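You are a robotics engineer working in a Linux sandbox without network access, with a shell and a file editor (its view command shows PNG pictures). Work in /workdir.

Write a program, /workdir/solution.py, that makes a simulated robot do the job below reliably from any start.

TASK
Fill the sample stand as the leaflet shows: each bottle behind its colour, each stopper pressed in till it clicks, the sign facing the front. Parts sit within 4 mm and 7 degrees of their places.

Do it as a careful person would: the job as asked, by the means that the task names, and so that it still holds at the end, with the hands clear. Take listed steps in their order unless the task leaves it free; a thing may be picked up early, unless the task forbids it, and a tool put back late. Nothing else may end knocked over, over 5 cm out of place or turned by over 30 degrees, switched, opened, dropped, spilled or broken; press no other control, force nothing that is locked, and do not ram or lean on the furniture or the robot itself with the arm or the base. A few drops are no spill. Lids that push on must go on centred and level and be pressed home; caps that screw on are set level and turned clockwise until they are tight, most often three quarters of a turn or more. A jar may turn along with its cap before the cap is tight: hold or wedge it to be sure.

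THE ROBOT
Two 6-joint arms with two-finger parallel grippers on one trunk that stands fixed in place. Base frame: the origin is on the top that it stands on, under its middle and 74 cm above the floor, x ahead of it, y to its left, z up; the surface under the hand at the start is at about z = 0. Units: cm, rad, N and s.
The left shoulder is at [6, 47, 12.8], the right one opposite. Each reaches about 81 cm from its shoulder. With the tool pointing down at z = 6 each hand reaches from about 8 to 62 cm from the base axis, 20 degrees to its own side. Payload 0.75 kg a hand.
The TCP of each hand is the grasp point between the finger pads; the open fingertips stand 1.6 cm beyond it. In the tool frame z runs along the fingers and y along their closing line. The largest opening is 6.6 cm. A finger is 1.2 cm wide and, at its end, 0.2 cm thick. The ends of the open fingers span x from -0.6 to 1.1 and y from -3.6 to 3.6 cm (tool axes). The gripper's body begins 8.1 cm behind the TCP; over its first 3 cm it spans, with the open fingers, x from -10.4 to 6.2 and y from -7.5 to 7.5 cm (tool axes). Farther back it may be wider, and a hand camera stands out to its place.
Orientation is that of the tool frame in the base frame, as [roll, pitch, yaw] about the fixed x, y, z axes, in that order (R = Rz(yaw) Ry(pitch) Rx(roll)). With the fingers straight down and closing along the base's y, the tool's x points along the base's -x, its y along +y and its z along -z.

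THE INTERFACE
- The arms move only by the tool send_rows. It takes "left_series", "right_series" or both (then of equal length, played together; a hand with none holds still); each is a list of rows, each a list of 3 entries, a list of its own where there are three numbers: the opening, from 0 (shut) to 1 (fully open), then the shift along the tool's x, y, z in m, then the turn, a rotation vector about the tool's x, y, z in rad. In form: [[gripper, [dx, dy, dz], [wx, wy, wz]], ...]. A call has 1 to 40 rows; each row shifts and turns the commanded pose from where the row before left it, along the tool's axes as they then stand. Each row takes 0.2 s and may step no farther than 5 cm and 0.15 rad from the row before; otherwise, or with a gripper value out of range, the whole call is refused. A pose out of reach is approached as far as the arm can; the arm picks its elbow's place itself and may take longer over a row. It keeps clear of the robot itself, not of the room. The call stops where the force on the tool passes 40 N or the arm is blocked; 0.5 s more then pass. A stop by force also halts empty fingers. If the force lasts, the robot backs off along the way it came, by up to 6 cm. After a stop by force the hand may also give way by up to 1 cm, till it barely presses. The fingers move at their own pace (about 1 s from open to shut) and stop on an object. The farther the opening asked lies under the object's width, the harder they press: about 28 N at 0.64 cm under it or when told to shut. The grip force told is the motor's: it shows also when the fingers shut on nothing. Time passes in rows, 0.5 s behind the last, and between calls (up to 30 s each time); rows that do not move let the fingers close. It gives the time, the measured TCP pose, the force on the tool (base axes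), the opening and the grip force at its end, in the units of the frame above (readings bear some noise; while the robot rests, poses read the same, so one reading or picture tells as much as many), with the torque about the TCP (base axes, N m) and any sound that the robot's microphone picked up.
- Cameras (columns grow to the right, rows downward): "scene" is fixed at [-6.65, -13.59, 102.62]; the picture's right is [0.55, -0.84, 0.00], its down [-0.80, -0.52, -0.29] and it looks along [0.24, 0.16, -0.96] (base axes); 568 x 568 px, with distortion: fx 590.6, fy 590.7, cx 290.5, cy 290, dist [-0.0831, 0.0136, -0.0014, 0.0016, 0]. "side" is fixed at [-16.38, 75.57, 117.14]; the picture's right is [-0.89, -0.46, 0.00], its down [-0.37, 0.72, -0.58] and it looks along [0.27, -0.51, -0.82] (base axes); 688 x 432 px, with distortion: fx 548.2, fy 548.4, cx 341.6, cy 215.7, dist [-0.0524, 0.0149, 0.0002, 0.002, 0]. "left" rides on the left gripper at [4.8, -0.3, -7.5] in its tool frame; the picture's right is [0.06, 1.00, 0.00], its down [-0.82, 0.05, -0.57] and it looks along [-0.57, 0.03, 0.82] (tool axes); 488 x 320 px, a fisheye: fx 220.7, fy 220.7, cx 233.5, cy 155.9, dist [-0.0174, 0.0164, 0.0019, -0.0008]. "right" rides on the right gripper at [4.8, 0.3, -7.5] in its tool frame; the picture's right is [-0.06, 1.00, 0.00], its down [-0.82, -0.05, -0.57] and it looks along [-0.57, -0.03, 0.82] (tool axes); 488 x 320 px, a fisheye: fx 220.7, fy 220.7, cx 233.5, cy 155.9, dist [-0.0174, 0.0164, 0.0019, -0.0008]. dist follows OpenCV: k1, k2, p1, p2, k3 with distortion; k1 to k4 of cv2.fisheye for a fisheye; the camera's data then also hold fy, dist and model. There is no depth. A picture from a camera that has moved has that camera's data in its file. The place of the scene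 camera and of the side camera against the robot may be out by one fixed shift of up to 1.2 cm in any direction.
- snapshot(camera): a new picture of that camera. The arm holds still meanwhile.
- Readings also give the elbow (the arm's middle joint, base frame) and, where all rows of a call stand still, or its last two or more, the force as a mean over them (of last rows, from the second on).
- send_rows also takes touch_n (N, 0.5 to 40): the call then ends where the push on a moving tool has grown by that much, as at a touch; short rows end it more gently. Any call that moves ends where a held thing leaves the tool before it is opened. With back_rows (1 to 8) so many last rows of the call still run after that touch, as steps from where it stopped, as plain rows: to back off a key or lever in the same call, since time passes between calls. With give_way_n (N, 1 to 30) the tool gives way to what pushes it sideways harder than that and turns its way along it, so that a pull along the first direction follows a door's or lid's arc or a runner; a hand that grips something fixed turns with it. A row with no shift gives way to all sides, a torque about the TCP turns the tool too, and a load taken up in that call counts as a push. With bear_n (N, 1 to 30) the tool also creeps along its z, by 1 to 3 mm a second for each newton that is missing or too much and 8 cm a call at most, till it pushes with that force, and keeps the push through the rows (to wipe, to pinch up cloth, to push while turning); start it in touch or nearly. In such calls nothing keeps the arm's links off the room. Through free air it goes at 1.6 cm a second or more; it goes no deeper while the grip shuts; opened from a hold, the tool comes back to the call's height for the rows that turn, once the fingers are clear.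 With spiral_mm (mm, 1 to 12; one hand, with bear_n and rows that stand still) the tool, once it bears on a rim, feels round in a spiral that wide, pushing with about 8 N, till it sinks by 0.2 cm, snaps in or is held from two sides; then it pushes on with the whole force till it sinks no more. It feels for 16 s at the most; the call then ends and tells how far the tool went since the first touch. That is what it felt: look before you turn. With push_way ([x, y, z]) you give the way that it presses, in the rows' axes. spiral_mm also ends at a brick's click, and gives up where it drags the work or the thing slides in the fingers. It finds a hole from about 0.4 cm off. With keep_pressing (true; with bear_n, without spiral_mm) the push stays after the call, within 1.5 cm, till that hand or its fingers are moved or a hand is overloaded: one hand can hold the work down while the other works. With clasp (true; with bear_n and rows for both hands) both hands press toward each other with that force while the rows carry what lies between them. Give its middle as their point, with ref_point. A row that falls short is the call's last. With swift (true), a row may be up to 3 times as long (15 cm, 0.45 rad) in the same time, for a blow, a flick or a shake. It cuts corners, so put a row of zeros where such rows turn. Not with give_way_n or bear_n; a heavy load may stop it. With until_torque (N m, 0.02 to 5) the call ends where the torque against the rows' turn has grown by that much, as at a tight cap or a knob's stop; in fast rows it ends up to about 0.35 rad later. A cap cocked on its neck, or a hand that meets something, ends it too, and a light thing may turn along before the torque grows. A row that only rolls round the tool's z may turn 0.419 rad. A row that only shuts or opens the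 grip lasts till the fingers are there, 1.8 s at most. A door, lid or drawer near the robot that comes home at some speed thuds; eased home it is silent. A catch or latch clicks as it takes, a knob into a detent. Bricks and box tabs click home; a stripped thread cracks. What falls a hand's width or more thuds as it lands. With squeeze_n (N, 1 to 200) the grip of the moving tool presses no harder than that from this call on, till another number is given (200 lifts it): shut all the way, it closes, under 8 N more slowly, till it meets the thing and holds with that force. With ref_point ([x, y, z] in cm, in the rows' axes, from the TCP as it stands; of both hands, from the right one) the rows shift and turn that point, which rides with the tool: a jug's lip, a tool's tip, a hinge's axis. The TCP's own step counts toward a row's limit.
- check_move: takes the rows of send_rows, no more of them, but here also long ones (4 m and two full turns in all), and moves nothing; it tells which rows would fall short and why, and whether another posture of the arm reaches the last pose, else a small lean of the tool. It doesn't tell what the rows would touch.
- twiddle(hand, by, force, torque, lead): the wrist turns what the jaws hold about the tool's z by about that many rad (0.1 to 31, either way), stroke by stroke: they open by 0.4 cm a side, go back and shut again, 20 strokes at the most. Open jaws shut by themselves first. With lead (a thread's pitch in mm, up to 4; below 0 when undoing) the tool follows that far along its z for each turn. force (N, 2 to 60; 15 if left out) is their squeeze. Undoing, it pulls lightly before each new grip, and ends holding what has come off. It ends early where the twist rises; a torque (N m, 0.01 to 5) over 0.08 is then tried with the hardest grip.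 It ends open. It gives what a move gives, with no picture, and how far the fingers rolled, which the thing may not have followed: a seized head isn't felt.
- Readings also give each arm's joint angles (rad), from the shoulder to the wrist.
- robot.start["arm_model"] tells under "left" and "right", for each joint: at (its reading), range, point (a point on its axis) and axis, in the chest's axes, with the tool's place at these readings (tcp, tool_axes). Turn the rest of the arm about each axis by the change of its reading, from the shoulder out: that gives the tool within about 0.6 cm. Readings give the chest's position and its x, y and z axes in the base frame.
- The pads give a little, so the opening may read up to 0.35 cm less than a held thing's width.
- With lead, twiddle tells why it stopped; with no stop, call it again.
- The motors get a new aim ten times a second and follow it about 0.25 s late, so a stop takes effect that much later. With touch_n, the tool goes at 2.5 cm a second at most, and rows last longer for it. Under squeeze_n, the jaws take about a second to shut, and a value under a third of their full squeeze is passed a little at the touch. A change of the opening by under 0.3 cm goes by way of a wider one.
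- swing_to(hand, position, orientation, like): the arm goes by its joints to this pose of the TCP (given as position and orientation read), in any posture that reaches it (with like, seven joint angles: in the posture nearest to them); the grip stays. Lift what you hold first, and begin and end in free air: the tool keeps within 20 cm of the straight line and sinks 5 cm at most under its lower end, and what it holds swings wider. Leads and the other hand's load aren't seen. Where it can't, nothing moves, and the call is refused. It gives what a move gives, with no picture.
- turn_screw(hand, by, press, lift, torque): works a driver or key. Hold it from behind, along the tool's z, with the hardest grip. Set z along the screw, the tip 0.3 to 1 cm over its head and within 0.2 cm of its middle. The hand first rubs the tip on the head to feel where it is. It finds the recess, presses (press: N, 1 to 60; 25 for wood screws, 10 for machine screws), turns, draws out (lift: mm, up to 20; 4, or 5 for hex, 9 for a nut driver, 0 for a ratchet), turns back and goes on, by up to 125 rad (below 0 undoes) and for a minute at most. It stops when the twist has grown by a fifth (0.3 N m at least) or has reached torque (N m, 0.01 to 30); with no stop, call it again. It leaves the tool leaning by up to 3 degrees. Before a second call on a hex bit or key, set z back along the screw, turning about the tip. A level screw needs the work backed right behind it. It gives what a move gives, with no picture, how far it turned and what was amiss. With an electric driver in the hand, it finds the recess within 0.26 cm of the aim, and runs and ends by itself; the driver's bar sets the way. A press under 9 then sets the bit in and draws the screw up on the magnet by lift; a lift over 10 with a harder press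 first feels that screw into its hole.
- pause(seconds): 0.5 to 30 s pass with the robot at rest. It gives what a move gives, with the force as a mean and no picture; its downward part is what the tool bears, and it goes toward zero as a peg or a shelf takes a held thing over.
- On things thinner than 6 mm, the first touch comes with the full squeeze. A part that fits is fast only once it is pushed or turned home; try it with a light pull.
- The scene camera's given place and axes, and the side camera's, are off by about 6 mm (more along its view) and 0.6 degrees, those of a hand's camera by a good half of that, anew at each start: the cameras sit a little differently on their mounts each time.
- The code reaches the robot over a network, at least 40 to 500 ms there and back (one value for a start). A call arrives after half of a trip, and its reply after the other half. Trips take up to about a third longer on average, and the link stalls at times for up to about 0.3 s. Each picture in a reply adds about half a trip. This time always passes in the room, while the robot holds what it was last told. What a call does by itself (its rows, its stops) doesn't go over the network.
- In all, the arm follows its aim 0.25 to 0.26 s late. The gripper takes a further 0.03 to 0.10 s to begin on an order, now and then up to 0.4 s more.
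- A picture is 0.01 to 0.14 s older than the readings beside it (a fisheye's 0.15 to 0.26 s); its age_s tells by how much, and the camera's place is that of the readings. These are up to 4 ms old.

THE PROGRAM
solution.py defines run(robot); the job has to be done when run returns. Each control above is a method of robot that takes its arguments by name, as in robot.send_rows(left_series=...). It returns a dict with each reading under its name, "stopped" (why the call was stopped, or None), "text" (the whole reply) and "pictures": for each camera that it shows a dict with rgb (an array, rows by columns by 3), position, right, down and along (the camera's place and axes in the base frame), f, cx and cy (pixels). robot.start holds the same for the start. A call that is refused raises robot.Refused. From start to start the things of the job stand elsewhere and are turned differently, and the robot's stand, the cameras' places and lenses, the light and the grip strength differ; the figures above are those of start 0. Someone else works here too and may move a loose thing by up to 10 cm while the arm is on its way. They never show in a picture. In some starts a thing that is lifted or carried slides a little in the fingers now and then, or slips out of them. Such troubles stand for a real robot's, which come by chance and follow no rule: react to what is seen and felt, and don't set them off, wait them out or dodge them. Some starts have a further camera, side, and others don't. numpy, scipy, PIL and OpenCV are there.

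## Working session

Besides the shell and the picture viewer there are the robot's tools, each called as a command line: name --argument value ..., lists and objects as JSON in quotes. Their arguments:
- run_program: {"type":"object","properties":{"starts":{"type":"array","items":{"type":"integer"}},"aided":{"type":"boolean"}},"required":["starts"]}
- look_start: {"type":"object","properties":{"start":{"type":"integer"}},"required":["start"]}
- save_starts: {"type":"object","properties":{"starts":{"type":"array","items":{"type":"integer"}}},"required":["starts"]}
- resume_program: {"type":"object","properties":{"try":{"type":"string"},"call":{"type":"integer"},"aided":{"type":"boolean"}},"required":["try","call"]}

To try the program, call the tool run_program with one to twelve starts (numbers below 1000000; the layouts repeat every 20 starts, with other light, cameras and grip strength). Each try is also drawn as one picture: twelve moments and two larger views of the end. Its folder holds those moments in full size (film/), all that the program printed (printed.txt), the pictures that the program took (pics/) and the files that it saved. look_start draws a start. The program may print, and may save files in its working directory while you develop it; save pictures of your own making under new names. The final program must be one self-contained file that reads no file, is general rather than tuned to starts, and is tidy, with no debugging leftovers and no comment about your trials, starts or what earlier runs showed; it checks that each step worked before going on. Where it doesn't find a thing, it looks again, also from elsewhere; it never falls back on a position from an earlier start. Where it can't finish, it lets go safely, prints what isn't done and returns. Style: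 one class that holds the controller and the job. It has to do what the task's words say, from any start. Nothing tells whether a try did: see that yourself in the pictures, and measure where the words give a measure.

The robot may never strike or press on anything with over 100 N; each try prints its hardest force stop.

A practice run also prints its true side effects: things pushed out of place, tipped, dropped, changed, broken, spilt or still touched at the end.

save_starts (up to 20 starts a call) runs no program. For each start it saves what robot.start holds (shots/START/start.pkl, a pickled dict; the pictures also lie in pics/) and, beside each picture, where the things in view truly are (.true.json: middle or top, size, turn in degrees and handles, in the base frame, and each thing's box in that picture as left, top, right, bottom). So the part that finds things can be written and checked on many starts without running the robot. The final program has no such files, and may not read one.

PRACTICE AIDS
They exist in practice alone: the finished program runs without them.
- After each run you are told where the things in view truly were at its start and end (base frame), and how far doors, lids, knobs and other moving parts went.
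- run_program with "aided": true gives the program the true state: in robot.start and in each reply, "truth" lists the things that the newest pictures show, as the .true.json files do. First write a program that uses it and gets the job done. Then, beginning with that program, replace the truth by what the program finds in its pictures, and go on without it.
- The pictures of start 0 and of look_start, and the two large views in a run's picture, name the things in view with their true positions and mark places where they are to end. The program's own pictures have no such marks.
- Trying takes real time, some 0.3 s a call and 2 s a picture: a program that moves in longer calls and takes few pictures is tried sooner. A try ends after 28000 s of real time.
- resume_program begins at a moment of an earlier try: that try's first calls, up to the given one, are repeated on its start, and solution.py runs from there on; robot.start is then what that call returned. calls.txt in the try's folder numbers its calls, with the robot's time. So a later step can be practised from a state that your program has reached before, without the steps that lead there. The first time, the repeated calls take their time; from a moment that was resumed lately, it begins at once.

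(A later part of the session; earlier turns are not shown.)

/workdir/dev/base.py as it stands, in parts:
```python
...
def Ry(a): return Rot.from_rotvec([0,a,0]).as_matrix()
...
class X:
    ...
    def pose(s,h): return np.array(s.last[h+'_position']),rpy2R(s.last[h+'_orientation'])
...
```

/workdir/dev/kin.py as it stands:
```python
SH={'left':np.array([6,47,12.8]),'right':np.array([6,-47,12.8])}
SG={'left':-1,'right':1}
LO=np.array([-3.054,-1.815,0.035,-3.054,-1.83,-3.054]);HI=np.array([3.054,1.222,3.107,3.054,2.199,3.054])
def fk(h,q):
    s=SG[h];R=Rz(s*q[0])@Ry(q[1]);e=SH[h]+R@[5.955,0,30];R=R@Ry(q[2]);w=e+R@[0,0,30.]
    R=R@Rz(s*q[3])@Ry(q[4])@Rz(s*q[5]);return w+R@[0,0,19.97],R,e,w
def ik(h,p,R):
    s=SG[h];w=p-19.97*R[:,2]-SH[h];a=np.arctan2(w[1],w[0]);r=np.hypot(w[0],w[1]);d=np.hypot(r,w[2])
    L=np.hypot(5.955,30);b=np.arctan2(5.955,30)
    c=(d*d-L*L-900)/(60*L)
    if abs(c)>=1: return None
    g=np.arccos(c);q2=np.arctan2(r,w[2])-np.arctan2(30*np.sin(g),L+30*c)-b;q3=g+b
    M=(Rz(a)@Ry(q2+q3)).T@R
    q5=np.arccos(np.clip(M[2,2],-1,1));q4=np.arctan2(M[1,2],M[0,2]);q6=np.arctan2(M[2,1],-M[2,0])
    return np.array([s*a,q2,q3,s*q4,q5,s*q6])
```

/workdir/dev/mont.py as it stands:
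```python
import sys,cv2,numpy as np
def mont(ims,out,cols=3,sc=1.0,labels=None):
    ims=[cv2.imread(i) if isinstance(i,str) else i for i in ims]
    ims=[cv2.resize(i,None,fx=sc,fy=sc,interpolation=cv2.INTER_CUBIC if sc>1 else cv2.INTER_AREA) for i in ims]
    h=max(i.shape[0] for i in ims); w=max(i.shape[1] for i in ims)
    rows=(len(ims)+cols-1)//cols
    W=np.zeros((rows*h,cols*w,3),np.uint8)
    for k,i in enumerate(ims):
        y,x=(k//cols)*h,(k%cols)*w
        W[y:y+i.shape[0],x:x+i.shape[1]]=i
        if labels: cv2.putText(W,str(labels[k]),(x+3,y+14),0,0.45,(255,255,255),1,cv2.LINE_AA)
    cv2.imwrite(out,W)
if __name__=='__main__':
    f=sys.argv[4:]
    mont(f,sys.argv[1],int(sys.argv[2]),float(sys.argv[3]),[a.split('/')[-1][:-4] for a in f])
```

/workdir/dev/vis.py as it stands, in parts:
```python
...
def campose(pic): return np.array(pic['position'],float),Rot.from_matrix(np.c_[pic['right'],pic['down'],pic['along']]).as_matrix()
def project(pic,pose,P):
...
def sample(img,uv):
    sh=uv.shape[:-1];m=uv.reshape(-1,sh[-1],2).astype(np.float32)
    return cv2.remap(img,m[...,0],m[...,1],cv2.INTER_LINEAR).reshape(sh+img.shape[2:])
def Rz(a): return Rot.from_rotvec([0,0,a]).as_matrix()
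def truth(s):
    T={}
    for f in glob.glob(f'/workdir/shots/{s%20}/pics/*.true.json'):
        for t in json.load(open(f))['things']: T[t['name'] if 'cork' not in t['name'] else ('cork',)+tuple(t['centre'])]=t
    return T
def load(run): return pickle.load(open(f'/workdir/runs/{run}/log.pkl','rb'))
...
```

View /workdir/v/a.png

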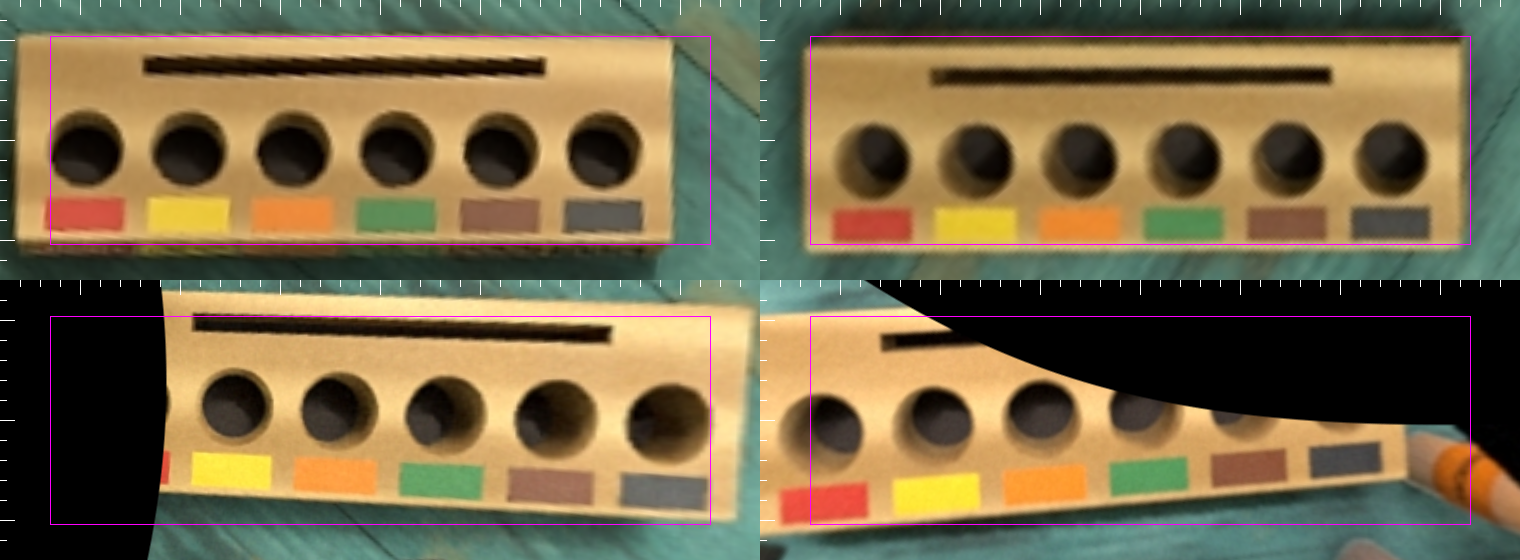

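```bash
cd /workdir; cat > dev/st.py <<'EOF'
import sys; sys.path.insert(0,'/workdir/dev')
from vis import *; from mont import mont
COL=np.array([[215,70,60],[240,210,55],[240,135,50],[80,145,85],[135,88,68],[80,80,78.]]);WOOD=np.array([215,170,100.]);DARK=np.array([35,28,20.]);TAB=np.array([75,125,112.])
G0=dict(pitch=5.2,hy=-0.6,hr=1.88,py=-3.9,pw=2.0,ph=0.85,sy=3.55,sl=10.1,sw=0.45,L=16.5,W=5.2)
def rect(cx,cy,a,b,step,n=None):
    P=[];N=[]
    nx,ny=n
    for s in(-1,1):
        for t in (np.arange(nx)+.5)/nx*2-1: P.append([cx+t*(a-.15),cy+s*b]);N.append([0,s])
        for t in (np.arange(ny)+.5)/ny*2-1: P.append([cx+s*a,cy+t*(b-.15)]);N.append([s,0])
    return P,N
def model(g):
    P=[];N=[];D=[];K=[]
    def add(p,n,d,k): P.extend(p);N.extend(n);D.extend([d]*len(p));K.extend([k]*len(p))
    a=np.arange(24)*np.pi/12;c=np.c_[np.cos(a),np.sin(a)]
    for i in range(6):
        x=(i-2.5)*g['pitch']
        add(c*g['hr']+[x,g['hy']],c,WOOD-DARK,0)
        add(*rect(x,g['py'],g['pw'],g['ph'],0.5,(8,4)),WOOD-COL[i],1)
    add(*rect(0,g['sy'],g['sl'],g['sw'],0.7,(28,2)),WOOD-DARK,2)
    add(*rect(0,0,g['L'],g['W'],0.7,(40,14)),TAB-WOOD,3)
    P=np.c_[np.array(P),np.full(len(P),4.)];N=np.c_[np.array(N),np.zeros(len(N))];D=np.array(D)
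    return P,N,D/np.linalg.norm(D,axis=1,keepdims=True),np.array(K)
def freemask(pic):
    h,w=pic['rgb'].shape[:2];m=np.full((h,w),255,np.uint8)
    if pic['model']=='fisheye':
        v,u=np.mgrid[:h,:w];m[np.hypot(u-pic['cx'],v-pic['cy'])>pic['f']*1.08]=0
        for s in(-1,1):
            cv2.fillPoly(m,[(np.array([[58,95],[58,135],[120,330],[300,330],[300,150],[200,140],[80,95]])*[s,1]+[pic['cx'],pic['cy']-156]).astype(np.int32)],0)
    m[:2]=0;m[-2:]=0;m[:,:2]=0;m[:,-2:]=0
    return m
def chroma(a):
    a=np.log(np.asarray(a,np.float32)+12);return np.stack([a[...,0]-a[...,1],a[...,2]-a[...,1],a.mean(-1)*0.35],-1)
def coarse(pic,pose,mask,rng=6,yaws=range(-9,10,3)):
    r=0.3;X,Y=np.meshgrid(np.arange(-18,18.01,r),np.arange(-6.6,6.61,r));g=G0
    lab=np.zeros(X.shape,int);lab[(abs(X)<16.5)&(abs(Y)<5.2)]=1
    for i in range(6):
        x=(i-2.5)*5.2;lab[np.hypot(X-x,Y-g['hy'])<1.8]=2;lab[(abs(X-x)<2)&(abs(Y-g['py'])<.85)]=3+i
    lab[(abs(X)<10.1)&(abs(Y-g['sy'])<.45)]=2
    C=chroma(np.vstack([TAB,WOOD,[55,45,35],COL]));f=chroma(pic['rgb'])
    d=np.stack([np.sum((f-c)**2,-1) for c in C],-1);e=np.exp(-(d-d.min(-1,keepdims=True))/0.04);pr=e/e.sum(-1,keepdims=True)
    pr[...,2]+=pr[...,8]+pr[...,7]*.5;pr[...,8]=pr[...,2];pr[...,0]=1-pr[...,1]
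    sc=((pr-np.array([.75,.4,.35,.2,.2,.2,.2,.2,.3]))*(mask>0)[...,None]).astype(np.float32)
    n=int(rng/r);X2,Y2=np.meshgrid(-18+r*np.arange(-n,X.shape[1]+n),-6.6+r*np.arange(-n,X.shape[0]+n));best=(-1e9,)
    for yw in yaws:
      for dz in (-1.5,0,1.5):
        R=Rz(np.radians(yw));uv=project(pic,pose,np.stack([X2,Y2,X2*0+4+dz],-1)@R.T)
        S=sum(cv2.matchTemplate(sample(np.ascontiguousarray(sc[...,k]),uv),(lab==k).astype(np.float32)*(2 if k>2 else 1),cv2.TM_CCORR) for k in range(9))
        j,i=np.unravel_index(S.argmax(),S.shape)
        if S.max()>best[0]: best=(S.max(),R,R@[(i-n)*r,(j-n)*r,dz])
    _,R,t=best
    return (R.T@(pose[0]-t),R.T@pose[1]),best[0]
def moved(pose,x): return pose[0]+x[:3],Rot.from_rotvec(x[3:]).as_matrix()@pose[1]
def seek(pic,img,pose,M,mask,w):
    P,N,D,K=M;uv=project(pic,pose,P);t=project(pic,pose,P+0.01*np.cross([0,0,1],N))-uv;n=np.c_[t[:,1],-t[:,0]];n/=np.linalg.norm(n,axis=1,keepdims=True)
    n*=np.sign(np.sum(n*(project(pic,pose,P+0.01*N)-uv),1))[:,None]
    s=np.arange(-w-1,w+1.01,0.5);q=uv[:,None]+s[None,:,None]*n[:,None]
    ok=(sample(mask,q)>250).all(1)&~((K==3)&(np.sum((pose[0]-P)*N,1)>0))
    pr=sample(img,q);g=pr[:,2:]-pr[:,:-2];gd=np.einsum('nsc,nc->ns',g,D);gd=np.where(gd>0.6*np.linalg.norm(g,axis=2),gd,0.3*gd)
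    sm=s[1:-1];pk=(gd[:,1:-1]>=gd[:,2:])&(gd[:,1:-1]>gd[:,:-2])
    k=(np.where(pk,np.sqrt(np.maximum(gd[:,1:-1],0)),0)*np.exp(-0.5*(sm[1:-1]/w)**2)).argmax(1)+1;i=np.arange(len(P))
    a,b,c=gd[i,k-1],gd[i,k],gd[i,k+1];off=sm[k]+0.25*(a-c)/np.minimum(a-2*b+c,-1e-6)
    good=ok&pk[i,k-1]&(b>4)
    return ok,good,uv+off[:,None]*n,n,b
def fit(pic,pose,M,mask):
    img=cv2.GaussianBlur(pic['rgb'].astype(np.float32),(0,0),0.7);x=np.zeros(6);sig=np.r_[[2]*3,[0.1]*3]
    for w in (10,10,7,7,5,4,3,2,2):
        ok,good,e,n,b=seek(pic,img,moved(pose,x),M,mask,w)
        if good.sum()<20: return None
        P=M[0][good];res=lambda x:np.sum((project(pic,moved(pose,x),P)-e[good])*n[good],1)
        for it in range(3):
            r=res(x);J=np.stack([(res(x+d*1e-4)-r)/1e-4 for d in np.eye(6)],1);W=1/(1+(r/(0.2*w))**2)*np.where(M[3][good]==0,0.4,1)
            H=J.T@(J*W[:,None])+np.diag(1/sig**2);x=x-np.linalg.solve(H,J.T@(W*r)+x/sig**2)
    r=res(x)
    return dict(pose=moved(pose,x),H=H,n=ok.sum(),inl=(abs(r)<0.8).sum(),rms=np.median(abs(r))*1.48,idx=np.where(good)[0],e=e[good],nn=n[good],r=r)
if __name__=='__main__':
    out={};M=model(G0);ims=[]
    for s in (1,3,5,11,14,18):
        L=load(f'003_start{s}');t=truth(s)['sample stand'];R=Rz(np.radians(t['yaw']));c=np.r_[t['centre'][:2],0]
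        line=''
        for i,l in enumerate(L):
            if l.get('tag') not in('stand','side',None): continue
            pic=l['pic'];p=campose(pic);p=(R.T@(p[0]-c),R.T@p[1]);m=freemask(pic)
            p1,sc=coarse(pic,p,m);f=fit(pic,p1,M,m)
            if f is None: line+=' --';continue
            f['read']=p;out[s,i]=f;line+=f" {f['inl']}/{f['n']}"
        print(s,line)
    pickle.dump(out,open('/workdir/dev/fits.pkl','wb'))
EOF
time python3 dev/st.py
```

```text
1  393/402 363/373 162/177 139/181 212/253 159/206 232/286 256/329 132/184 165/228 128/186 204/243 90/133 292/324 92/108 119/163 246/317 203/249 131/166 365/436 151/203 175/230 53/88 171/249 375/387 190/198 265/293 122/155 221/244 263/310 234/304 181/203 338/388 363/432 260/334 332/389 192/251 235/261 184/251 372/395 336/420 221/270 158/214 259/315 392/442 185/258 60/76
3  406/416 290/296 168/174 153/177 35/41 126/155 128/151 397/427 171/196 235/274 334/378 201/240 238/282 193/240 180/224 195/235 247/262 208/237 239/292 374/408 280/298 239/267 148/180 258/319 299/299 350/380 212/228 75/106 333/375 135/184 214/267 349/377 122/133 243/290 183/231 156/175 304/335 86/106 277/358 196/249 435/456 245/354 256/302 236/294 255/285 219/260 133/177
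5  410/442 193/203 226/267 207/225 294/350 199/282 251/293 312/336 175/212 234/275 112/144 203/241 153/192 261/295 230/315 238/293 85/105 355/408 214/275 213/268 303/346 189/222 209/260 236/263 250/254 -- 116/130 111/153 170/212 61/67 61/80 95/98 139/175 158/199 231/296 135/168 118/138 156/194 -- 132/146 125/147 253/299 152/186 94/107 97/104 62/67 132/160
11  387/402 316/318 -- 123/158 -- 115/154 112/160 169/189 189/224 119/166 133/189 175/243 218/276 163/200 174/231 221/255 -- 120/214 236/272 113/123 115/146 60/87 142/201 236/315 265/282 301/335 269/331 180/227 206/253 363/407 147/173 268/289 161/202 170/203 245/296 198/254 210/270 194/243 312/345 264/333 210/228 171/212 217/300 142/183 86/101 312/402 198/253
14  380/402 338/346 141/152 109/148 200/263 198/254 217/323 191/262 253/311 249/299 91/134 172/261 132/220 163/196 115/195 214/253 73/94 139/189 253/310 121/147 121/141 307/386 191/258 138/178 339/378 246/286 210/241 250/279 228/240 404/435 168/225 354/408 150/187 383/444 204/240 231/273 233/261 169/193 340/396 345/375 260/294 266/316 294/337 192/225 351/397 227/256 322/376
18  396/402 411/456 189/205 169/191 55/66 156/181 158/186 123/135 248/290 361/406 93/115 190/211 178/197 201/228 347/386 210/251 317/351 274/319 312/346 186/203 333/361 277/318 295/320 269/300 416/425 287/312 322/353 230/258 208/235 150/177 225/234 338/356 317/385 269/283 374/406 207/289 171/191 366/382 246/279 211/245 189/223 239/264 265/279 206/228 246/269 291/341 261/296
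real	1m46.492s
user	1m45.699s
sys	0m0.665s
```

```bash
cd /workdir; cat > dev/t2.py <<'EOF'
import sys; sys.path.insert(0,'/workdir/dev')
from st import *
F=pickle.load(open('dev/fits.pkl','rb'));Ls={s:load(f'003_start{s}') for s in (1,3,5,11,14,18)}
g=dict(G0);keys=[k for k in g if k!='L']
for it in range(4):
    M=model(g);dM=[(model({**g,k:g[k]+1e-3})[0]-M[0])/1e-3 for k in keys];A=np.zeros((len(keys),)*2);b=np.zeros(len(keys));st=[]
    for (s,i),f in F.items():
        pic=Ls[s][i]['pic']
        if i==0: continue
        f2=fit(pic,f['pose'],M,freemask(pic))
        if f2 is None: continue
        f.update(f2);P=M[0][f['idx']];po=f['pose'];res=lambda po,P:np.sum((project(pic,po,P)-f['e'])*f['nn'],1);r=res(po,P)
        J=np.stack([(res(moved(po,d*1e-4),P)-r)/1e-4 for d in np.eye(6)],1);K=np.stack([(res(po,P+d[f['idx']]*1e-3)-r)/1e-3 for d in dM],1)
        w=np.sqrt(1/(1+(r/0.4)**2));J*=w[:,None];K*=w[:,None];rw=r*w
        Q=np.linalg.qr(J)[0];K-=Q@(Q.T@K);A+=K.T@K;b+=K.T@rw;st.append((f['rms'],f['inl']/f['n']))
    d=-np.linalg.solve(A,b)
    for k,v in zip(keys,d): g[k]+=v
    print({k:round(float(v),3) for k,v in g.items()},np.median(st,0))
pickle.dump(F,open('dev/fits.pkl','wb'))
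EOF
time python3 dev/t2.py
```

```text
{'pitch': 5.224, 'hy': -0.588, 'hr': 1.904, 'py': -3.877, 'pw': 2.008, 'ph': 0.853, 'sy': 3.61, 'sl': 10.125, 'sw': 0.44, 'L': 16.5, 'W': 5.169} [0.416 0.842]
{'pitch': 5.234, 'hy': -0.592, 'hr': 1.917, 'py': -3.873, 'pw': 2.011, 'ph': 0.854, 'sy': 3.629, 'sl': 10.133, 'sw': 0.438, 'L': 16.5, 'W': 5.161} [0.319 0.926]
{'pitch': 5.238, 'hy': -0.596, 'hr': 1.924, 'py': -3.871, 'pw': 2.013, 'ph': 0.855, 'sy': 3.636, 'sl': 10.136, 'sw': 0.437, 'L': 16.5, 'W': 5.158} [0.284 0.937]
{'pitch': 5.24, 'hy': -0.598, 'hr': 1.928, 'py': -3.87, 'pw': 2.013, 'ph': 0.856, 'sy': 3.639, 'sl': 10.138, 'sw': 0.437, 'L': 16.5, 'W': 5.157} [0.266 0.939]
real	0m36.222s
user	0m33.851s
sys	0m2.495s
```

```bash
cd /workdir; sed -i 's/^G0=.*/G0=dict(pitch=5.2,hy=-0.6,hr=1.91,py=-3.85,pw=2.0,ph=0.85,sy=3.61,sl=10.06,sw=0.435,L=16.38,W=5.12)/' dev/st.py; cat > dev/t3.py <<'EOF'
import sys; sys.path.insert(0,'/workdir/dev')
from st import *
F=pickle.load(open('dev/fits.pkl','rb'));Ls={s:load(f'003_start{s}') for s in (1,3,5,11,14,18)}
M=model(G0);D=[]
for (s,i),f in F.items():
    l=Ls[s][i];pic=l['pic']
    f.update(fit(pic,f['pose'],M,freemask(pic)))
    t=truth(s)['sample stand'];R=Rz(np.radians(t['yaw']));c=np.r_[t['centre'][:2],0]
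    po=(R@f['pose'][0]+c,R@f['pose'][1]);rd=campose(pic);B=np.kron(np.eye(2),R);H=B@f['H']@B.T
    if i==0: print(s,'scene',po[0]-rd[0],np.degrees(Rot.from_matrix(po[1]@rd[1].T).as_rotvec()));continue
    h=l['h'];q=np.delete(l['rd'][h+'_joint angles'],2)
    D.append(dict(s=s,i=i,h=h,q=q,true=po,read=rd,H=H,inl=f['inl'],n=f['n'],F=np.array(l['rd'][h+'_wrist_force']),Mo=np.array(l['rd'][h+'_moment']),cmd=l['cmd'],tcp=np.array(l['rd'][h+'_position']),rpy=l['rd'][h+'_orientation']))
    if s==3 and f['inl']>150:
        dR=po[1]@rd[1].T;tcp=D[-1]['tcp'];sd=np.sqrt(np.diag(np.linalg.inv(H)))*0.3
        print(h[0],i,q.round(2),'dTCP',(po[0]+dR@(tcp-rd[0])-tcp).round(2),'rot',np.degrees(Rot.from_matrix(dR).as_rotvec()).round(1),'sd',sd[:3].max().round(2),np.degrees(sd[3:].max()).round(2))
pickle.dump(D,open('dev/err.pkl','wb'))
EOF
time python3 dev/t3.py
```

```text
1 scene [ 0.76  -0.957  0.977] [ 0.263 -0.153  0.448]
3 scene [-0.465  2.022 -0.02 ] [-0.184  0.264  0.234]
l 7 [ 0.91 -0.    1.4   0.    1.74  0.9 ] dTCP [ 0.43  0.64 -0.34] rot [1.4 1.4 0.2] sd 0.13 0.23
l 8 [ 0.96  0.24  1.3   0.33  1.2  -0.71] dTCP [ 0.09  0.29 -0.72] rot [ 0.7  0.9 -0.2] sd 0.1 0.19
l 9 [ 1.14  0.34  1.37 -0.34  1.01  0.71] dTCP [ 0.74  0.49 -0.6 ] rot [1.3 0.6 0.9] sd 0.05 0.15
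l 13 [ 1.09  0.09  1.52 -0.    1.53  1.73] dTCP [ 0.41  0.81 -0.49] rot [1.4 0.7 0.2] sd 0.07 0.17
l 14 [ 1.11  0.7   0.67 -0.18  1.59  0.77] dTCP [ 0.54  0.54 -0.53] rot [1.5 0.6 0.7] sd 0.08 0.21
l 15 [ 1.03  0.51  0.97 -0.    1.68  1.01] dTCP [ 0.2   0.44 -0.47] rot [ 2.2 -0.1  0.3] sd 0.12 0.29
l 16 [ 1.12  0.15  1.65 -0.05  1.09  0.18] dTCP [ 0.51  0.45 -0.57] rot [1.4 1.  0.4] sd 0.03 0.1
l 17 [ 1.09  0.44  1.25 -0.12  1.22  0.43] dTCP [ 0.55  0.51 -0.55] rot [1.3 0.8 0.5] sd 0.04 0.14
l 18 [ 1.11  0.31  1.45 -0.13  1.17  0.5 ] dTCP [ 0.55  0.5  -0.52] rot [1.5 0.8 0.6] sd 0.04 0.13
l 19 [ 1.09  0.65  0.91 -0.01  1.58 -0.83] dTCP [ 0.37  0.53 -0.47] rot [1.2 1.7 0.2] sd 0.04 0.12
l 20 [ 1.12  0.41  1.27 -0.01  1.48 -0.81] dTCP [ 0.34  0.56 -0.46] rot [1.3 1.4 0.2] sd 0.05 0.14
l 21 [ 1.26  0.11  1.81 -0.5   0.94  1.11] dTCP [ 0.81  0.46 -0.44] rot [ 2.2 -0.4  1.2] sd 0.04 0.17
l 22 [ 1.08  0.16  1.37 -0.    1.6   1.2 ] dTCP [-0.01  0.38 -0.51] rot [ 2.5 -0.7  0.3] sd 0.17 0.38
l 23 [ 0.98  0.    1.84  0.39  0.9  -0.83] dTCP [ 0.18  0.1  -0.53] rot [ 1.1  1.5 -0.5] sd 0.04 0.16
l 24 [ 1.07  0.23  1.61  0.04  1.04 -0.19] dTCP [ 0.41  0.36 -0.59] rot [1.3 1.2 0.2] sd 0.03 0.1
l 25 [ 1.08  0.73  0.54 -0.    1.88 -1.49] dTCP [ 0.21  0.62 -0.42] rot [1.4 1.3 0.2] sd 0.05 0.11
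l 26 [ 1.08  0.22  1.33  0.02  1.34 -0.12] dTCP [ 0.41  0.44 -0.62] rot [1.2 1.  0.3] sd 0.07 0.16
l 27 [ 1.08  0.11  1.6   0.06  1.19 -0.28] dTCP [ 0.3   0.35 -0.6 ] rot [1.4 1.  0.2] sd 0.07 0.18
l 28 [ 1.14  0.13  1.7   0.    1.3  -0.91] dTCP [ 0.38  0.66 -0.6 ] rot [0.4 1.7 0.2] sd 0.05 0.17
l 29 [ 1.08  0.34  1.39 -0.    1.42  0.74] dTCP [ 0.41  0.55 -0.48] rot [1.8 0.6 0.4] sd 0.06 0.18
r 36 [ 0.9  -0.    1.39  0.    1.75  0.9 ] dTCP [ 0.23 -0.14 -0.11] rot [-1.6 -3.3  2.3] sd 0.1 0.17
r 37 [ 0.92  0.41  0.97 -0.01  1.5   0.03] dTCP [ 0.28  0.06 -0.01] rot [-1.7 -3.8  2.2] sd 0.06 0.14
r 38 [ 0.82  0.35  1.35  0.43  1.11 -0.97] dTCP [-0.01  0.19 -0.51] rot [-1.2 -4.9  3. ] sd 0.07 0.21
r 40 [ 1.04  0.72  0.66 -0.    1.76 -1.25] dTCP [0.34 0.58 0.02] rot [-1.  -3.5  2.4] sd 0.05 0.14
r 41 [ 1.15  0.45  1.26  0.01  0.93 -0.05] dTCP [0.06 0.46 0.17] rot [-0.9 -4.2  3.3] sd 0.05 0.14
r 42 [ 1.09  0.36  1.38 -0.14  0.91  0.27] dTCP [-0.02  0.48  0.29] rot [-1.6 -4.2  3.3] sd 0.04 0.13
r 43 [ 0.89  0.41  0.99 -0.01  1.48  0.02] dTCP [ 0.29  0.05 -0.03] rot [-1.8 -3.7  2.3] sd 0.06 0.14
r 45 [ 0.91  0.27  1.51 -0.08  0.86  0.14] dTCP [-0.05  0.34  0.09] rot [-1.8 -4.4  3.4] sd 0.05 0.15
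r 46 [ 0.96  0.78  0.66 -0.    1.71  0.91] dTCP [0.04 0.23 0.02] rot [-1.6 -3.1  2.5] sd 0.06 0.18
r 47 [ 1.05  0.46  1.16  0.26  1.08 -0.56] dTCP [ 0.13  0.38 -0.15] rot [-1.  -4.4  2.7] sd 0.06 0.19
r 48 [ 0.84  0.24  1.47  0.19  0.95 -0.41] dTCP [ 0.11  0.26 -0.1 ] rot [-2.2 -4.3  3.1] sd 0.04 0.12
r 50 [ 1.13  0.52  1.03 -0.15  1.38  0.6 ] dTCP [0.12 0.32 0.29] rot [-1.4 -3.8  2.8] sd 0.04 0.11
r 51 [ 0.95  0.47  1.12 -0.13  1.34  0.49] dTCP [-0.03  0.11  0.18] rot [-1.4 -4.4  2.9] sd 0.07 0.21
r 52 [ 0.92  0.62  0.73  0.    1.78 -1.63] dTCP [ 0.42  0.56 -0.06] rot [-1.4 -3.3  2.3] sd 0.06 0.14
r 53 [ 1.23  0.65  0.94 -0.15  1.34  0.58] dTCP [0.07 0.43 0.33] rot [-1.1 -3.7  3. ] sd 0.02 0.08
r 54 [ 1.04  0.49  0.88 -0.15  1.57  0.6 ] dTCP [0.03 0.08 0.23] rot [-1.4 -3.9  2.2] sd 0.1 0.21
r 55 [ 1.05  0.7   0.8  -0.01  1.64 -0.52] dTCP [ 0.08  0.21 -0.05] rot [-0.  -5.3  2.7] sd 0.07 0.21
r 56 [ 0.98  0.3   1.41 -0.01  0.92  0.01] dTCP [0.05 0.38 0.15] rot [-1.8 -4.2  3.2] sd 0.04 0.1
r 57 [ 1.03  0.47  1.07  0.05  1.35 -0.21] dTCP [0.28 0.22 0.06] rot [-1.2 -4.2  2.7] sd 0.06 0.17
r 58 [ 1.12  0.47  1.27  0.18  0.93 -0.38] dTCP [ 0.    0.44 -0.02] rot [-0.9 -4.5  3.1] sd 0.05 0.15
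5 scene [-0.971  0.    -0.015] [ 0.289  0.31  -0.313]
11 scene [-0.314 -0.46   0.456] [-0.127  0.027 -0.248]
14 scene [-1.808  0.311  1.103] [-0.044 -0.57  -0.652]
18 scene [ 0.344 -0.247  0.336] [ 0.042  0.063 -0.205]
real	0m10.570s
user	0m10.415s
sys	0m0.328s
```

```bash
cd /workdir; cat > dev/t4.py <<'EOF'
import sys; sys.path.insert(0,'/workdir/dev')
from vis import *
exec(open('dev/base.py').read());exec(open('dev/kin.py').read())
D=pickle.load(open('dev/err.pkl','rb'))
def axes(h,q):
    s=SG[h];R=Rz(s*q[0]);a=[np.array([0,0,s*1.]),R[:,1],R[:,1]];R=R@Ry(q[1]+q[2]);a.append(s*R[:,2]);R=R@Rz(s*q[3]);a.append(R[:,1]);R=R@Ry(q[4]);a.append(s*R[:,2])
    p,R,e,w=fk(h,q);return np.array(a),np.array([SH[h],SH[h],e,w,w,w]),p,R,e,w
def feats(d,names):
    h=d['h'];a,o,p,R,e,w=axes(h,d['q']);c=d['read'][0]
    J=np.r_[np.cross(a,c-o).T,a.T];cols=[];sig=[];lab=[]
    g=np.array([0,0,-1.]);ms=[(0.8,(SH[h]+e)/2,2),(0.7,(e+w)/2,3),(0.9,w+R@[-0.8,0,10],6)]
    tau=np.array([sum(m*np.dot(np.cross(x-o[j],g),a[j])*0.098 for m,x,n in ms if j<n) for j in range(6)])
    def add(M,s,l): cols.append(M);sig.extend([s]*M.shape[1]);lab.extend([l]*M.shape[1])
    if 'q' in names: add(J,0.04,'q')
    if 'base' in names: add(np.r_[np.cross([0,0,1],c-[30,0,0]),0,0,1][:,None],0.005,'byaw')
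    if 'b6' in names: add(np.r_[np.c_[np.eye(3)*25,np.cross(np.eye(3),c-SH[h]).T],np.c_[np.zeros((3,3)),np.eye(3)]],0.02,'b6')
    if 'cam' in names: add(np.r_[R,np.zeros((3,3))],0.3,'ct');add(np.r_[np.zeros((3,3)),R],0.005,'cr')
    if 'tool' in names: add(np.r_[np.cross(R.T,c-p).T,R],0.04,'tr')
    if 'sag' in names: add((J*tau)[:,1:5],0.02,'sag')
    if 'gain' in names: add(J*(d['q']-[1,0.4,1.2,0,1.3,0]),0.02,'gain')
    if 'bl' in names: add((J*np.tanh(tau/0.03))[:,3:],0.01,'bl')
    if 'fr' in names:
        qc=ik(h,*d['cmd']);dq=np.zeros(6) if qc is None else qc-d['q'];add(J*np.tanh(dq/0.003),0.01,'fr')
    return np.hstack(cols),np.array(sig),lab
def run(names,show=False):
    RP=[];RR=[];CH=[]
    for s in (1,3,5,11,14,18):
        for h in('left','right'):
            E=[d for d in D if d['s']==s and d['h']==h and d['inl']>110]
            A=0;b=0;X=[]
            for d in E:
                y=np.r_[d['true'][0]-d['read'][0],Rot.from_matrix(d['true'][1]@d['read'][1].T).as_rotvec()]
                M,sig,lab=feats(d,names);C=np.linalg.inv(d['H'])*0.6**2+np.diag([.04]*3+[.002]*3)**2;W=np.linalg.inv(C);A=A+M.T@W@M;b=b+M.T@W@y;X.append((y,M,W,d))
            A=A+np.diag(1/sig**2);x=np.linalg.solve(A,b)
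            for y,M,W,d in X:
                xl=np.linalg.solve(A-M.T@W@M,b-M.T@W@y);r=y-M@xl;RP.append(r[:3]+np.cross(r[3:],d['tcp']-d['read'][0]));RR.append(np.degrees(r[3:]));CH.append(r@W@r)
            if show: print(s,h[0],len(E),' '.join(f"{k}:{np.round(x[np.array(lab)==k]*(1 if k=='ct' else 57.3),2)}" for k in dict.fromkeys(lab)))
    print(names,'pos',np.sqrt(np.mean(np.square(RP),0)),'rot',np.sqrt(np.mean(np.square(RR),0)),'chi',np.median(CH).round(1))
if __name__=='__main__':
  for n in (['q','base','cam'],['q','base','cam','tool'],['q','base','cam','sag'],['q','b6','cam'],['q','base','cam','sag','bl'],['q','base','cam','sag','fr'],['q','base','cam','sag','gain'],['q','b6','cam','sag','bl','fr','gain','tool']): run(n)
  run(['q','base','cam','sag','bl'],True)
EOF
python3 dev/t4.py
```

```text
['q', 'base', 'cam'] pos [0.124 0.136 0.096] rot [0.434 0.44  0.114] chi 4.2
['q', 'base', 'cam', 'tool'] pos [0.124 0.136 0.096] rot [0.43  0.443 0.115] chi 4.3
['q', 'base', 'cam', 'sag'] pos [0.122 0.124 0.068] rot [0.433 0.425 0.107] chi 3.5
['q', 'b6', 'cam'] pos [0.104 0.095 0.06 ] rot [0.371 0.41  0.101] chi 2.2
['q', 'base', 'cam', 'sag', 'bl'] pos [0.122 0.125 0.068] rot [0.442 0.429 0.106] chi 3.7
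['q', 'base', 'cam', 'sag', 'fr'] pos [0.118 0.125 0.07 ] rot [0.43  0.423 0.113] chi 3.7
['q', 'base', 'cam', 'sag', 'gain'] pos [0.109 0.112 0.078] rot [0.42  0.416 0.123] chi 3.1
['q', 'b6', 'cam', 'sag', 'bl', 'fr', 'gain', 'tool'] pos [0.109 0.096 0.064] rot [0.374 0.407 0.106] chi 2.6
1 l 21 q:[ 0.69 -0.94  1.06 -1.36 -0.33 -2.59] byaw:[0.39] ct:[0.16 0.25 0.14] cr:[0.05 0.07 0.03] sag:[ 0.03 -0.14  0.58  0.52] bl:[-0.01 -0.18  0.13]
1 r 22 q:[ 0.33 -1.81  2.03  1.8  -2.65  0.58] byaw:[-0.56] ct:[0.74 0.17 0.18] cr:[-0.3  -0.46 -0.01] sag:[ 0.09 -0.25  1.13  0.49] bl:[-0.11  0.01  0.06]
3 l 22 q:[-0.7   0.81 -0.92  0.18  1.91  0.15] byaw:[-0.57] ct:[-0.13  0.04  0.39] cr:[ 0.14 -0.24 -0.01] sag:[-0.05  0.11 -0.14 -0.32] bl:[ 0.    0.06 -0.08]
3 r 21 q:[ 1.49  0.64  0.55 -3.58 -0.71 -1.74] byaw:[-0.29] ct:[ 0.07 -0.23  0.18] cr:[ 0.2   0.08 -0.01] sag:[-0.07 -0.28  0.11  0.59] bl:[ 0.03 -0.   -0.15]
5 l 22 q:[ 0.56  1.12 -0.82 -2.89  2.06  0.36] byaw:[-0.5] ct:[ 0.37 -0.15 -0.21] cr:[-0.05 -0.32  0.  ] sag:[-0.06 -0.02  0.43  0.28] bl:[-0.03  0.03  0.08]
5 r 15 q:[ 0.38 -1.49  2.6   1.08 -1.46 -2.31] byaw:[-0.64] ct:[ 0.01 -0.18  1.07] cr:[ 0.23 -0.53 -0.02] sag:[ 0.09 -0.42  0.36 -0.17] bl:[ 0.03 -0.08 -0.03]
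11 l 19 q:[ 0.66 -3.63  7.9   2.73 -4.42  2.22] byaw:[0.87] ct:[0.22 0.34 0.24] cr:[ 0.14 -0.69 -0.06] sag:[ 0.19 -1.47  1.53  0.27] bl:[-0.02  0.18  0.03]
11 r 22 q:[-1.05  0.67 -0.69  0.44  1.81 -1.67] byaw:[0.57] ct:[-0.06  0.11  0.15] cr:[ 0.06 -0.43 -0.04] sag:[-0.05  0.14 -0.71 -0.56] bl:[ 0.05  0.1  -0.06]
14 l 22 q:[-0.2  -1.53  1.59  0.98 -1.43  0.87] byaw:[-0.43] ct:[0.21 0.21 0.25] cr:[-0.23 -0.14 -0.03] sag:[ 0.06 -0.1   0.38  0.25] bl:[-0.01 -0.01  0.24]
14 r 23 q:[-0.13 -0.79  1.95  1.52 -1.57  1.79] byaw:[-0.91] ct:[0.03 0.02 0.06] cr:[-0.05 -0.51  0.03] sag:[ 0.04 -0.26  0.33  0.25] bl:[-0.04  0.05  0.03]
18 l 21 q:[-0.82  1.45 -1.68 -0.72  3.24 -3.76] byaw:[-0.63] ct:[0.06 0.17 0.08] cr:[0.1  0.02 0.05] sag:[-0.08  0.22 -0.74 -0.15] bl:[ 0.05  0.01 -0.05]
18 r 23 q:[ 1.26  0.97 -0.56 -2.99 -0.09 -3.33] byaw:[-0.5] ct:[0.07 0.28 0.24] cr:[-0.11  0.02 -0.07] sag:[-0.04 -0.04 -0.14  0.06] bl:[ 0.01 -0.   -0.01]
['q', 'base', 'cam', 'sag', 'bl'] pos [0.122 0.125 0.068] rot [0.442 0.429 0.106] chi 3.7
```

```bash
cd /workdir; cat > dev/t5.py <<'EOF'
import sys; sys.path.insert(0,'/workdir/dev')
from t4 import *
run(['q','b6','cam'],True)
EOF
python3 dev/t5.py
cat > dev/t6.py <<'EOF'
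import sys; sys.path.insert(0,'/workdir/dev')
from st import *
F=pickle.load(open('dev/fits.pkl','rb'));Ls={s:load(f'003_start{s}') for s in (1,3,5,11,14,18)}
M=model(G0)
for S in Ls:
  for h in('left','right'):
    A=np.zeros((4,4));b=np.zeros(4);rs=[]
    for (s,i),f in F.items():
        pic=Ls[s][i]['pic']
        if s!=S or Ls[s][i]['h']!=h: continue
        f.update(fit(pic,f['pose'],M,freemask(pic)));P=M[0][f['idx']];po=f['pose'];res=lambda po,pic:np.sum((project(pic,po,P)-f['e'])*f['nn'],1);r=res(po,pic)
        J=np.stack([(res(moved(po,d*1e-4),pic)-r)/1e-4 for d in np.eye(6)],1)
        K=np.stack([(res(po,{**pic,**{k:pic[k]+1e-3 for k in ks}})-r)/1e-3 for ks in (['cx'],['cy'],['f','fy'],['f'])],1)
        w=np.sqrt(1/(1+(r/0.4)**2));J*=w[:,None];K*=w[:,None];Q=np.linalg.qr(J)[0];K-=Q@(Q.T@K);A+=K.T@K;b+=K.T@(r*w);rs.append(f['rms']);pp=pic
    print(S,h,pp['f'],pp['cx'],pp['cy'],pp['dist'],-np.linalg.solve(A,b),np.median(rs).round(2))
EOF
python3 dev/t6.py
```

```text
1 l 21 q:[ 0.11 -0.11 -0.16 -1.37 -0.11 -2.77] b6:[-1.23 -0.19 -1.27 -0.37 -0.26 -0.03] ct:[ 0.09  0.23 -0.2 ] cr:[0.07 0.24 0.03]
1 r 22 q:[-0.4   0.22 -0.2   1.88 -2.5   0.32] b6:[-2.04 -0.33 -0.47  0.26 -0.27 -0.1 ] ct:[ 0.66  0.19 -0.17] cr:[-0.28 -0.33 -0.01]
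3 l 22 q:[-0.12  0.08 -0.05  0.09  2.03  0.13] b6:[ 1.27 -0.04 -0.41 -0.24  0.05  0.03] ct:[-0.12  0.02  0.4 ] cr:[ 0.09 -0.26 -0.  ]
3 r 21 q:[ 0.97 -0.36 -0.53 -3.76 -0.36 -1.78] b6:[-0.47  0.65 -0.95 -0.03  0.38  0.24] ct:[ 0.05 -0.21 -0.03] cr:[ 0.29  0.16 -0.01]
5 l 22 q:[ 0.7   0.53 -0.45 -2.88  2.28  0.19] b6:[ 1.03 -0.28 -1.14 -0.48 -0.23 -0.18] ct:[ 0.35 -0.18 -0.42] cr:[-0.05 -0.24  0.01]
5 r 15 q:[-0.29  0.36 -0.29  1.17 -1.5  -2.51] b6:[-1.8  -0.31 -1.28  0.65 -0.14 -0.07] ct:[-0.23 -0.16  0.85] cr:[ 0.37 -0.05 -0.03]
11 l 19 q:[-0.28  0.27 -0.73  2.47 -3.98  1.95] b6:[-3.48  1.46 -0.75 -0.89  0.35  0.07] ct:[ 0.02  0.26 -0.05] cr:[-0.22 -0.16 -0.05]
11 r 22 q:[-0.45 -0.24  0.49  0.19  1.85 -1.77] b6:[ 1.01  0.16 -0.22  0.38  0.33 -0.11] ct:[-0.02  0.13  0.35] cr:[ 0.1  -0.5  -0.04]
14 l 22 q:[ 0.08 -0.03  0.28  0.96 -1.18  0.73] b6:[ 0.15  0.82 -0.68 -0.44 -0.3  -0.02] ct:[0.16 0.18 0.  ] cr:[-0.26 -0.03 -0.03]
14 r 23 q:[-0.84  0.65  0.17  1.82 -1.4   1.82] b6:[-1.84  0.13 -0.16  0.28 -0.69 -0.21] ct:[-0.06  0.05 -0.03] cr:[-0.04 -0.34  0.03]
18 l 21 q:[ 0.13  0.61  0.12 -0.56  3.18 -3.43] b6:[ 2.31  0.06 -0.29 -0.35 -0.55 -0.03] ct:[0.04 0.17 0.11] cr:[0.09 0.01 0.04]
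18 r 23 q:[ 0.65  0.14 -0.45 -2.95  0.08 -3.28] b6:[-0.65  0.81 -0.57 -0.12 -0.03  0.16] ct:[0.07 0.29 0.23] cr:[-0.1   0.02 -0.08]
['q', 'b6', 'cam'] pos [0.104 0.095 0.06 ] rot [0.371 0.41  0.101] chi 2.2
1 left 220.7 233.5 155.9 [-0.017  0.016  0.002 -0.001] [ 0.016 -2.28  -1.102  0.424] 0.27
1 right 220.7 233.5 155.9 [-0.017  0.016  0.002 -0.001] [ 0.52  -2.107 -1.464  0.641] 0.25
3 left 220.7 233.5 155.9 [-0.017  0.016  0.002 -0.001] [ 0.445 -1.75  -0.768  0.431] 0.25
3 right 220.7 233.5 155.9 [-0.017  0.016  0.002 -0.001] [ 0.858 -1.372 -0.236  0.268] 0.28
5 left 220.7 233.5 155.9 [-0.017  0.016  0.002 -0.001] [-0.11  -1.795 -0.736  0.281] 0.25
5 right 220.7 233.5 155.9 [-0.017  0.016  0.002 -0.001] [ 3.602 -1.918 -1.957  1.358] 0.21
11 left 220.7 233.5 155.9 [-0.017  0.016  0.002 -0.001] [-0.526 -2.494 -1.222  0.931] 0.29
11 right 220.7 233.5 155.9 [-0.017  0.016  0.002 -0.001] [ 0.169 -2.264 -1.03   0.631] 0.25
14 left 220.7 233.5 155.9 [-0.017  0.016  0.002 -0.001] [-0.106 -2.887 -1.888  0.905] 0.26
14 right 220.7 233.5 155.9 [-0.017  0.016  0.002 -0.001] [ 0.037 -1.089  0.587  0.292] 0.39
18 left 220.7 233.5 155.9 [-0.017  0.016  0.002 -0.001] [ 0.198 -1.686 -0.265  0.149] 0.31
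18 right 220.7 233.5 155.9 [-0.017  0.016  0.002 -0.001] [ 1.235 -1.1   -0.491  0.411] 0.26
```

```bash
cd /workdir; cat > dev/t6.py <<'EOF'
import sys; sys.path.insert(0,'/workdir/dev')
from st import *
F=pickle.load(open('dev/fits.pkl','rb'));Ls={s:load(f'003_start{s}') for s in (1,3,5,11,14,18)}
M0=model(G0)
for use in ([0,1,2,3],[1,2,3],[1,3],[1,2],[0,1]):
    M=tuple(a[np.isin(M0[3],use)] for a in M0)
    A=np.zeros((4,4));b=np.zeros(4);rs=[];R=[]
    for (s,i),f in F.items():
        pic=Ls[s][i]['pic']
        if i==0: continue
        f=fit(pic,f['pose'],M,freemask(pic))
        if f is None: continue
        P=M[0][f['idx']];po=f['pose'];res=lambda po,pic:np.sum((project(pic,po,P)-f['e'])*f['nn'],1);r=res(po,pic)
        J=np.stack([(res(moved(po,d*1e-4),pic)-r)/1e-4 for d in np.eye(6)],1)
        K=np.stack([(res(po,{**pic,**{k:pic[k]+1e-3 for k in ks}})-r)/1e-3 for ks in (['cx'],['cy'],['f','fy'],['f'])],1)
        w=np.sqrt(1/(1+(r/0.4)**2));J*=w[:,None];K*=w[:,None];Q=np.linalg.qr(J)[0];K-=Q@(Q.T@K);A+=K.T@K;b+=K.T@(r*w);rs.append(f['rms'])
        v=po[0]-P;R.append(np.c_[M[3][f['idx']],np.sum(v*M[1][f['idx']],1)/v[:,2],r])
    print(use,-np.linalg.solve(A,b),np.median(rs).round(2))
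    if len(use)==4:
        R=np.vstack(R)
        for k in range(4): print(k,[np.median(R[(R[:,0]==k)&(R[:,1]>a)&(R[:,1]<a+0.3),2]).round(2).item() for a in np.arange(-1.2,1.2 if k<3 else -0.1,0.3)])
EOF
python3 dev/t6.py
```

```text
[0, 1, 2, 3] [ 0.428 -1.794 -0.731  0.452] 0.27
0 [0.12, 0.02, -0.14, -0.21, 0.27, 0.1, -0.01, -0.07]
1 [-0.06, -0.06, -0.04, 0.06, 0.02, 0.01, 0.0, 0.03]
2 [0.01, -0.18, -0.06, 0.05, 0.04, 0.02, -0.0, 0.2]
3 [0.09, 0.16, 0.06, -0.22]
[1, 2, 3] [ 0.441 -1.567 -0.524  0.384] 0.2
[1, 3] [ 0.383 -1.292 -0.674  0.405] 0.18
[1, 2] [ 0.549 -0.359 -1.03   0.517] 0.16
[0, 1] [ 0.264 -0.988 -0.834  0.449] 0.26
```

```bash
cd /workdir
cat > dev/t7.py <<'EOF'
import sys; sys.path.insert(0,'/workdir/dev')
from t4 import *
for s in (1,3,11,18):
  L=load(f'003_start{s}')
  for h in('left','right'):
    E=[l for l in L if l['h']==h and l['tag'] in('side','stand')];Y=[];S=[];TA=[]
    for a,b in zip(E,E[1:]):
        q=np.delete(b['rd'][h+'_joint angles'],2);qc=ik(h,*b['cmd']);p0,R0=a['cmd'];p1,R1=b['cmd'];w=Rot.from_matrix(R0.T@R1).as_rotvec()
        qb=ik(h,p0+.9*(p1-p0),R0@Rot.from_rotvec(.9*w).as_matrix());v=qc-qb
        ax,o,p,R,e,w=axes(h,q);ms=[(0.8,(SH[h]+e)/2,2),(0.7,(e+w)/2,3),(0.9,w+R@[-0.8,0,10],6)]
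        TA.append([sum(m*np.dot(np.cross(x-o[j],[0,0,-1.]),ax[j])*0.098 for m,x,n in ms if j<n) for j in range(6)])
        Y.append(q-qc);S.append(np.where(abs(v)>0.004,np.sign(v),0))
    Y=np.array(Y)*1000;S=np.array(S);TA=np.array(TA);o=''
    for j in range(6):
        m=S[:,j]!=0;A=np.c_[-S[m,j],TA[m,j]] if j in(1,2) else np.c_[-S[m,j],np.ones(m.sum())]
        c=np.linalg.lstsq(A,Y[m,j],rcond=None)[0];o+=f' | {c[0]:.1f} {c[1]:.1f} ({np.std(Y[m,j]-A@c):.1f})'
    print(s,h[0],o,TA.mean(0).round(1))
from mont import mont
L=load('003_start3');mont([bgr(255*(L[i]['pic']['rgb'][80:]/255.)**0.55) for i in (30,31,32,35)],'v/a.png',2,2.0)
print([L[i]['rd']['right_width'] for i in range(30,36)])
EOF
python3 dev/t7.py
```

```text
1 l  | 5.0 4.6 (2.4) | 7.7 0.1 (4.1) | 3.1 2.3 (6.1) | 3.5 -11.1 (4.7) | 2.0 0.7 (5.5) | 6.0 6.2 (5.9) [ 0.   7.   3.9  0.1  0.3 -0. ]
1 r  | 6.1 1.7 (1.3) | 10.5 0.8 (5.2) | 6.3 -0.6 (9.2) | 1.2 -5.3 (1.8) | 2.2 6.8 (5.8) | 6.2 3.1 (3.2) [ 0.   7.1  3.8  0.   0.2 -0. ]
3 l  | 3.8 1.6 (2.0) | 9.2 1.0 (5.5) | 2.8 -0.5 (9.3) | 1.1 -5.3 (3.1) | -0.4 3.3 (7.2) | 4.9 2.2 (2.8) [ 0.   6.9  3.8  0.   0.2 -0. ]
3 r  | 2.9 2.7 (1.9) | 10.2 0.7 (4.2) | 5.4 -0.4 (6.5) | 1.3 -7.3 (4.9) | 2.7 4.9 (4.4) | 6.2 3.2 (3.6) [ 0.   7.6  4.   0.   0.3 -0. ]
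11 l  | 3.8 2.8 (2.2) | 10.3 1.1 (3.6) | 5.1 -0.2 (7.4) | -0.4 -6.8 (4.5) | -0.2 0.7 (4.0) | 4.3 3.6 (3.3) [ 0.   7.4  3.9  0.   0.2 -0. ]
11 r  | 2.9 3.3 (2.0) | 9.8 1.1 (5.2) | 7.5 -0.5 (8.1) | 2.5 -5.9 (3.4) | 3.7 5.6 (4.0) | 4.1 2.5 (4.2) [ 0.   7.4  3.9  0.   0.2 -0. ]
18 l  | 3.5 2.0 (2.1) | 8.3 0.7 (3.6) | 6.9 0.3 (5.4) | 1.7 -10.4 (3.6) | 2.7 4.8 (3.5) | 5.1 3.1 (3.3) [ 0.   5.9  3.8  0.   0.2 -0. ]
18 r  | 3.4 2.8 (1.4) | 10.6 -0.2 (6.5) | 9.2 2.8 (5.6) | 1.2 -8.4 (3.6) | 2.4 -1.4 (5.1) | 4.1 5.7 (4.4) [ 0.   7.5  3.9  0.   0.2 -0. ]
[5.02, 3.4, 2.61, 0.79, 0.0, 6.6]
```

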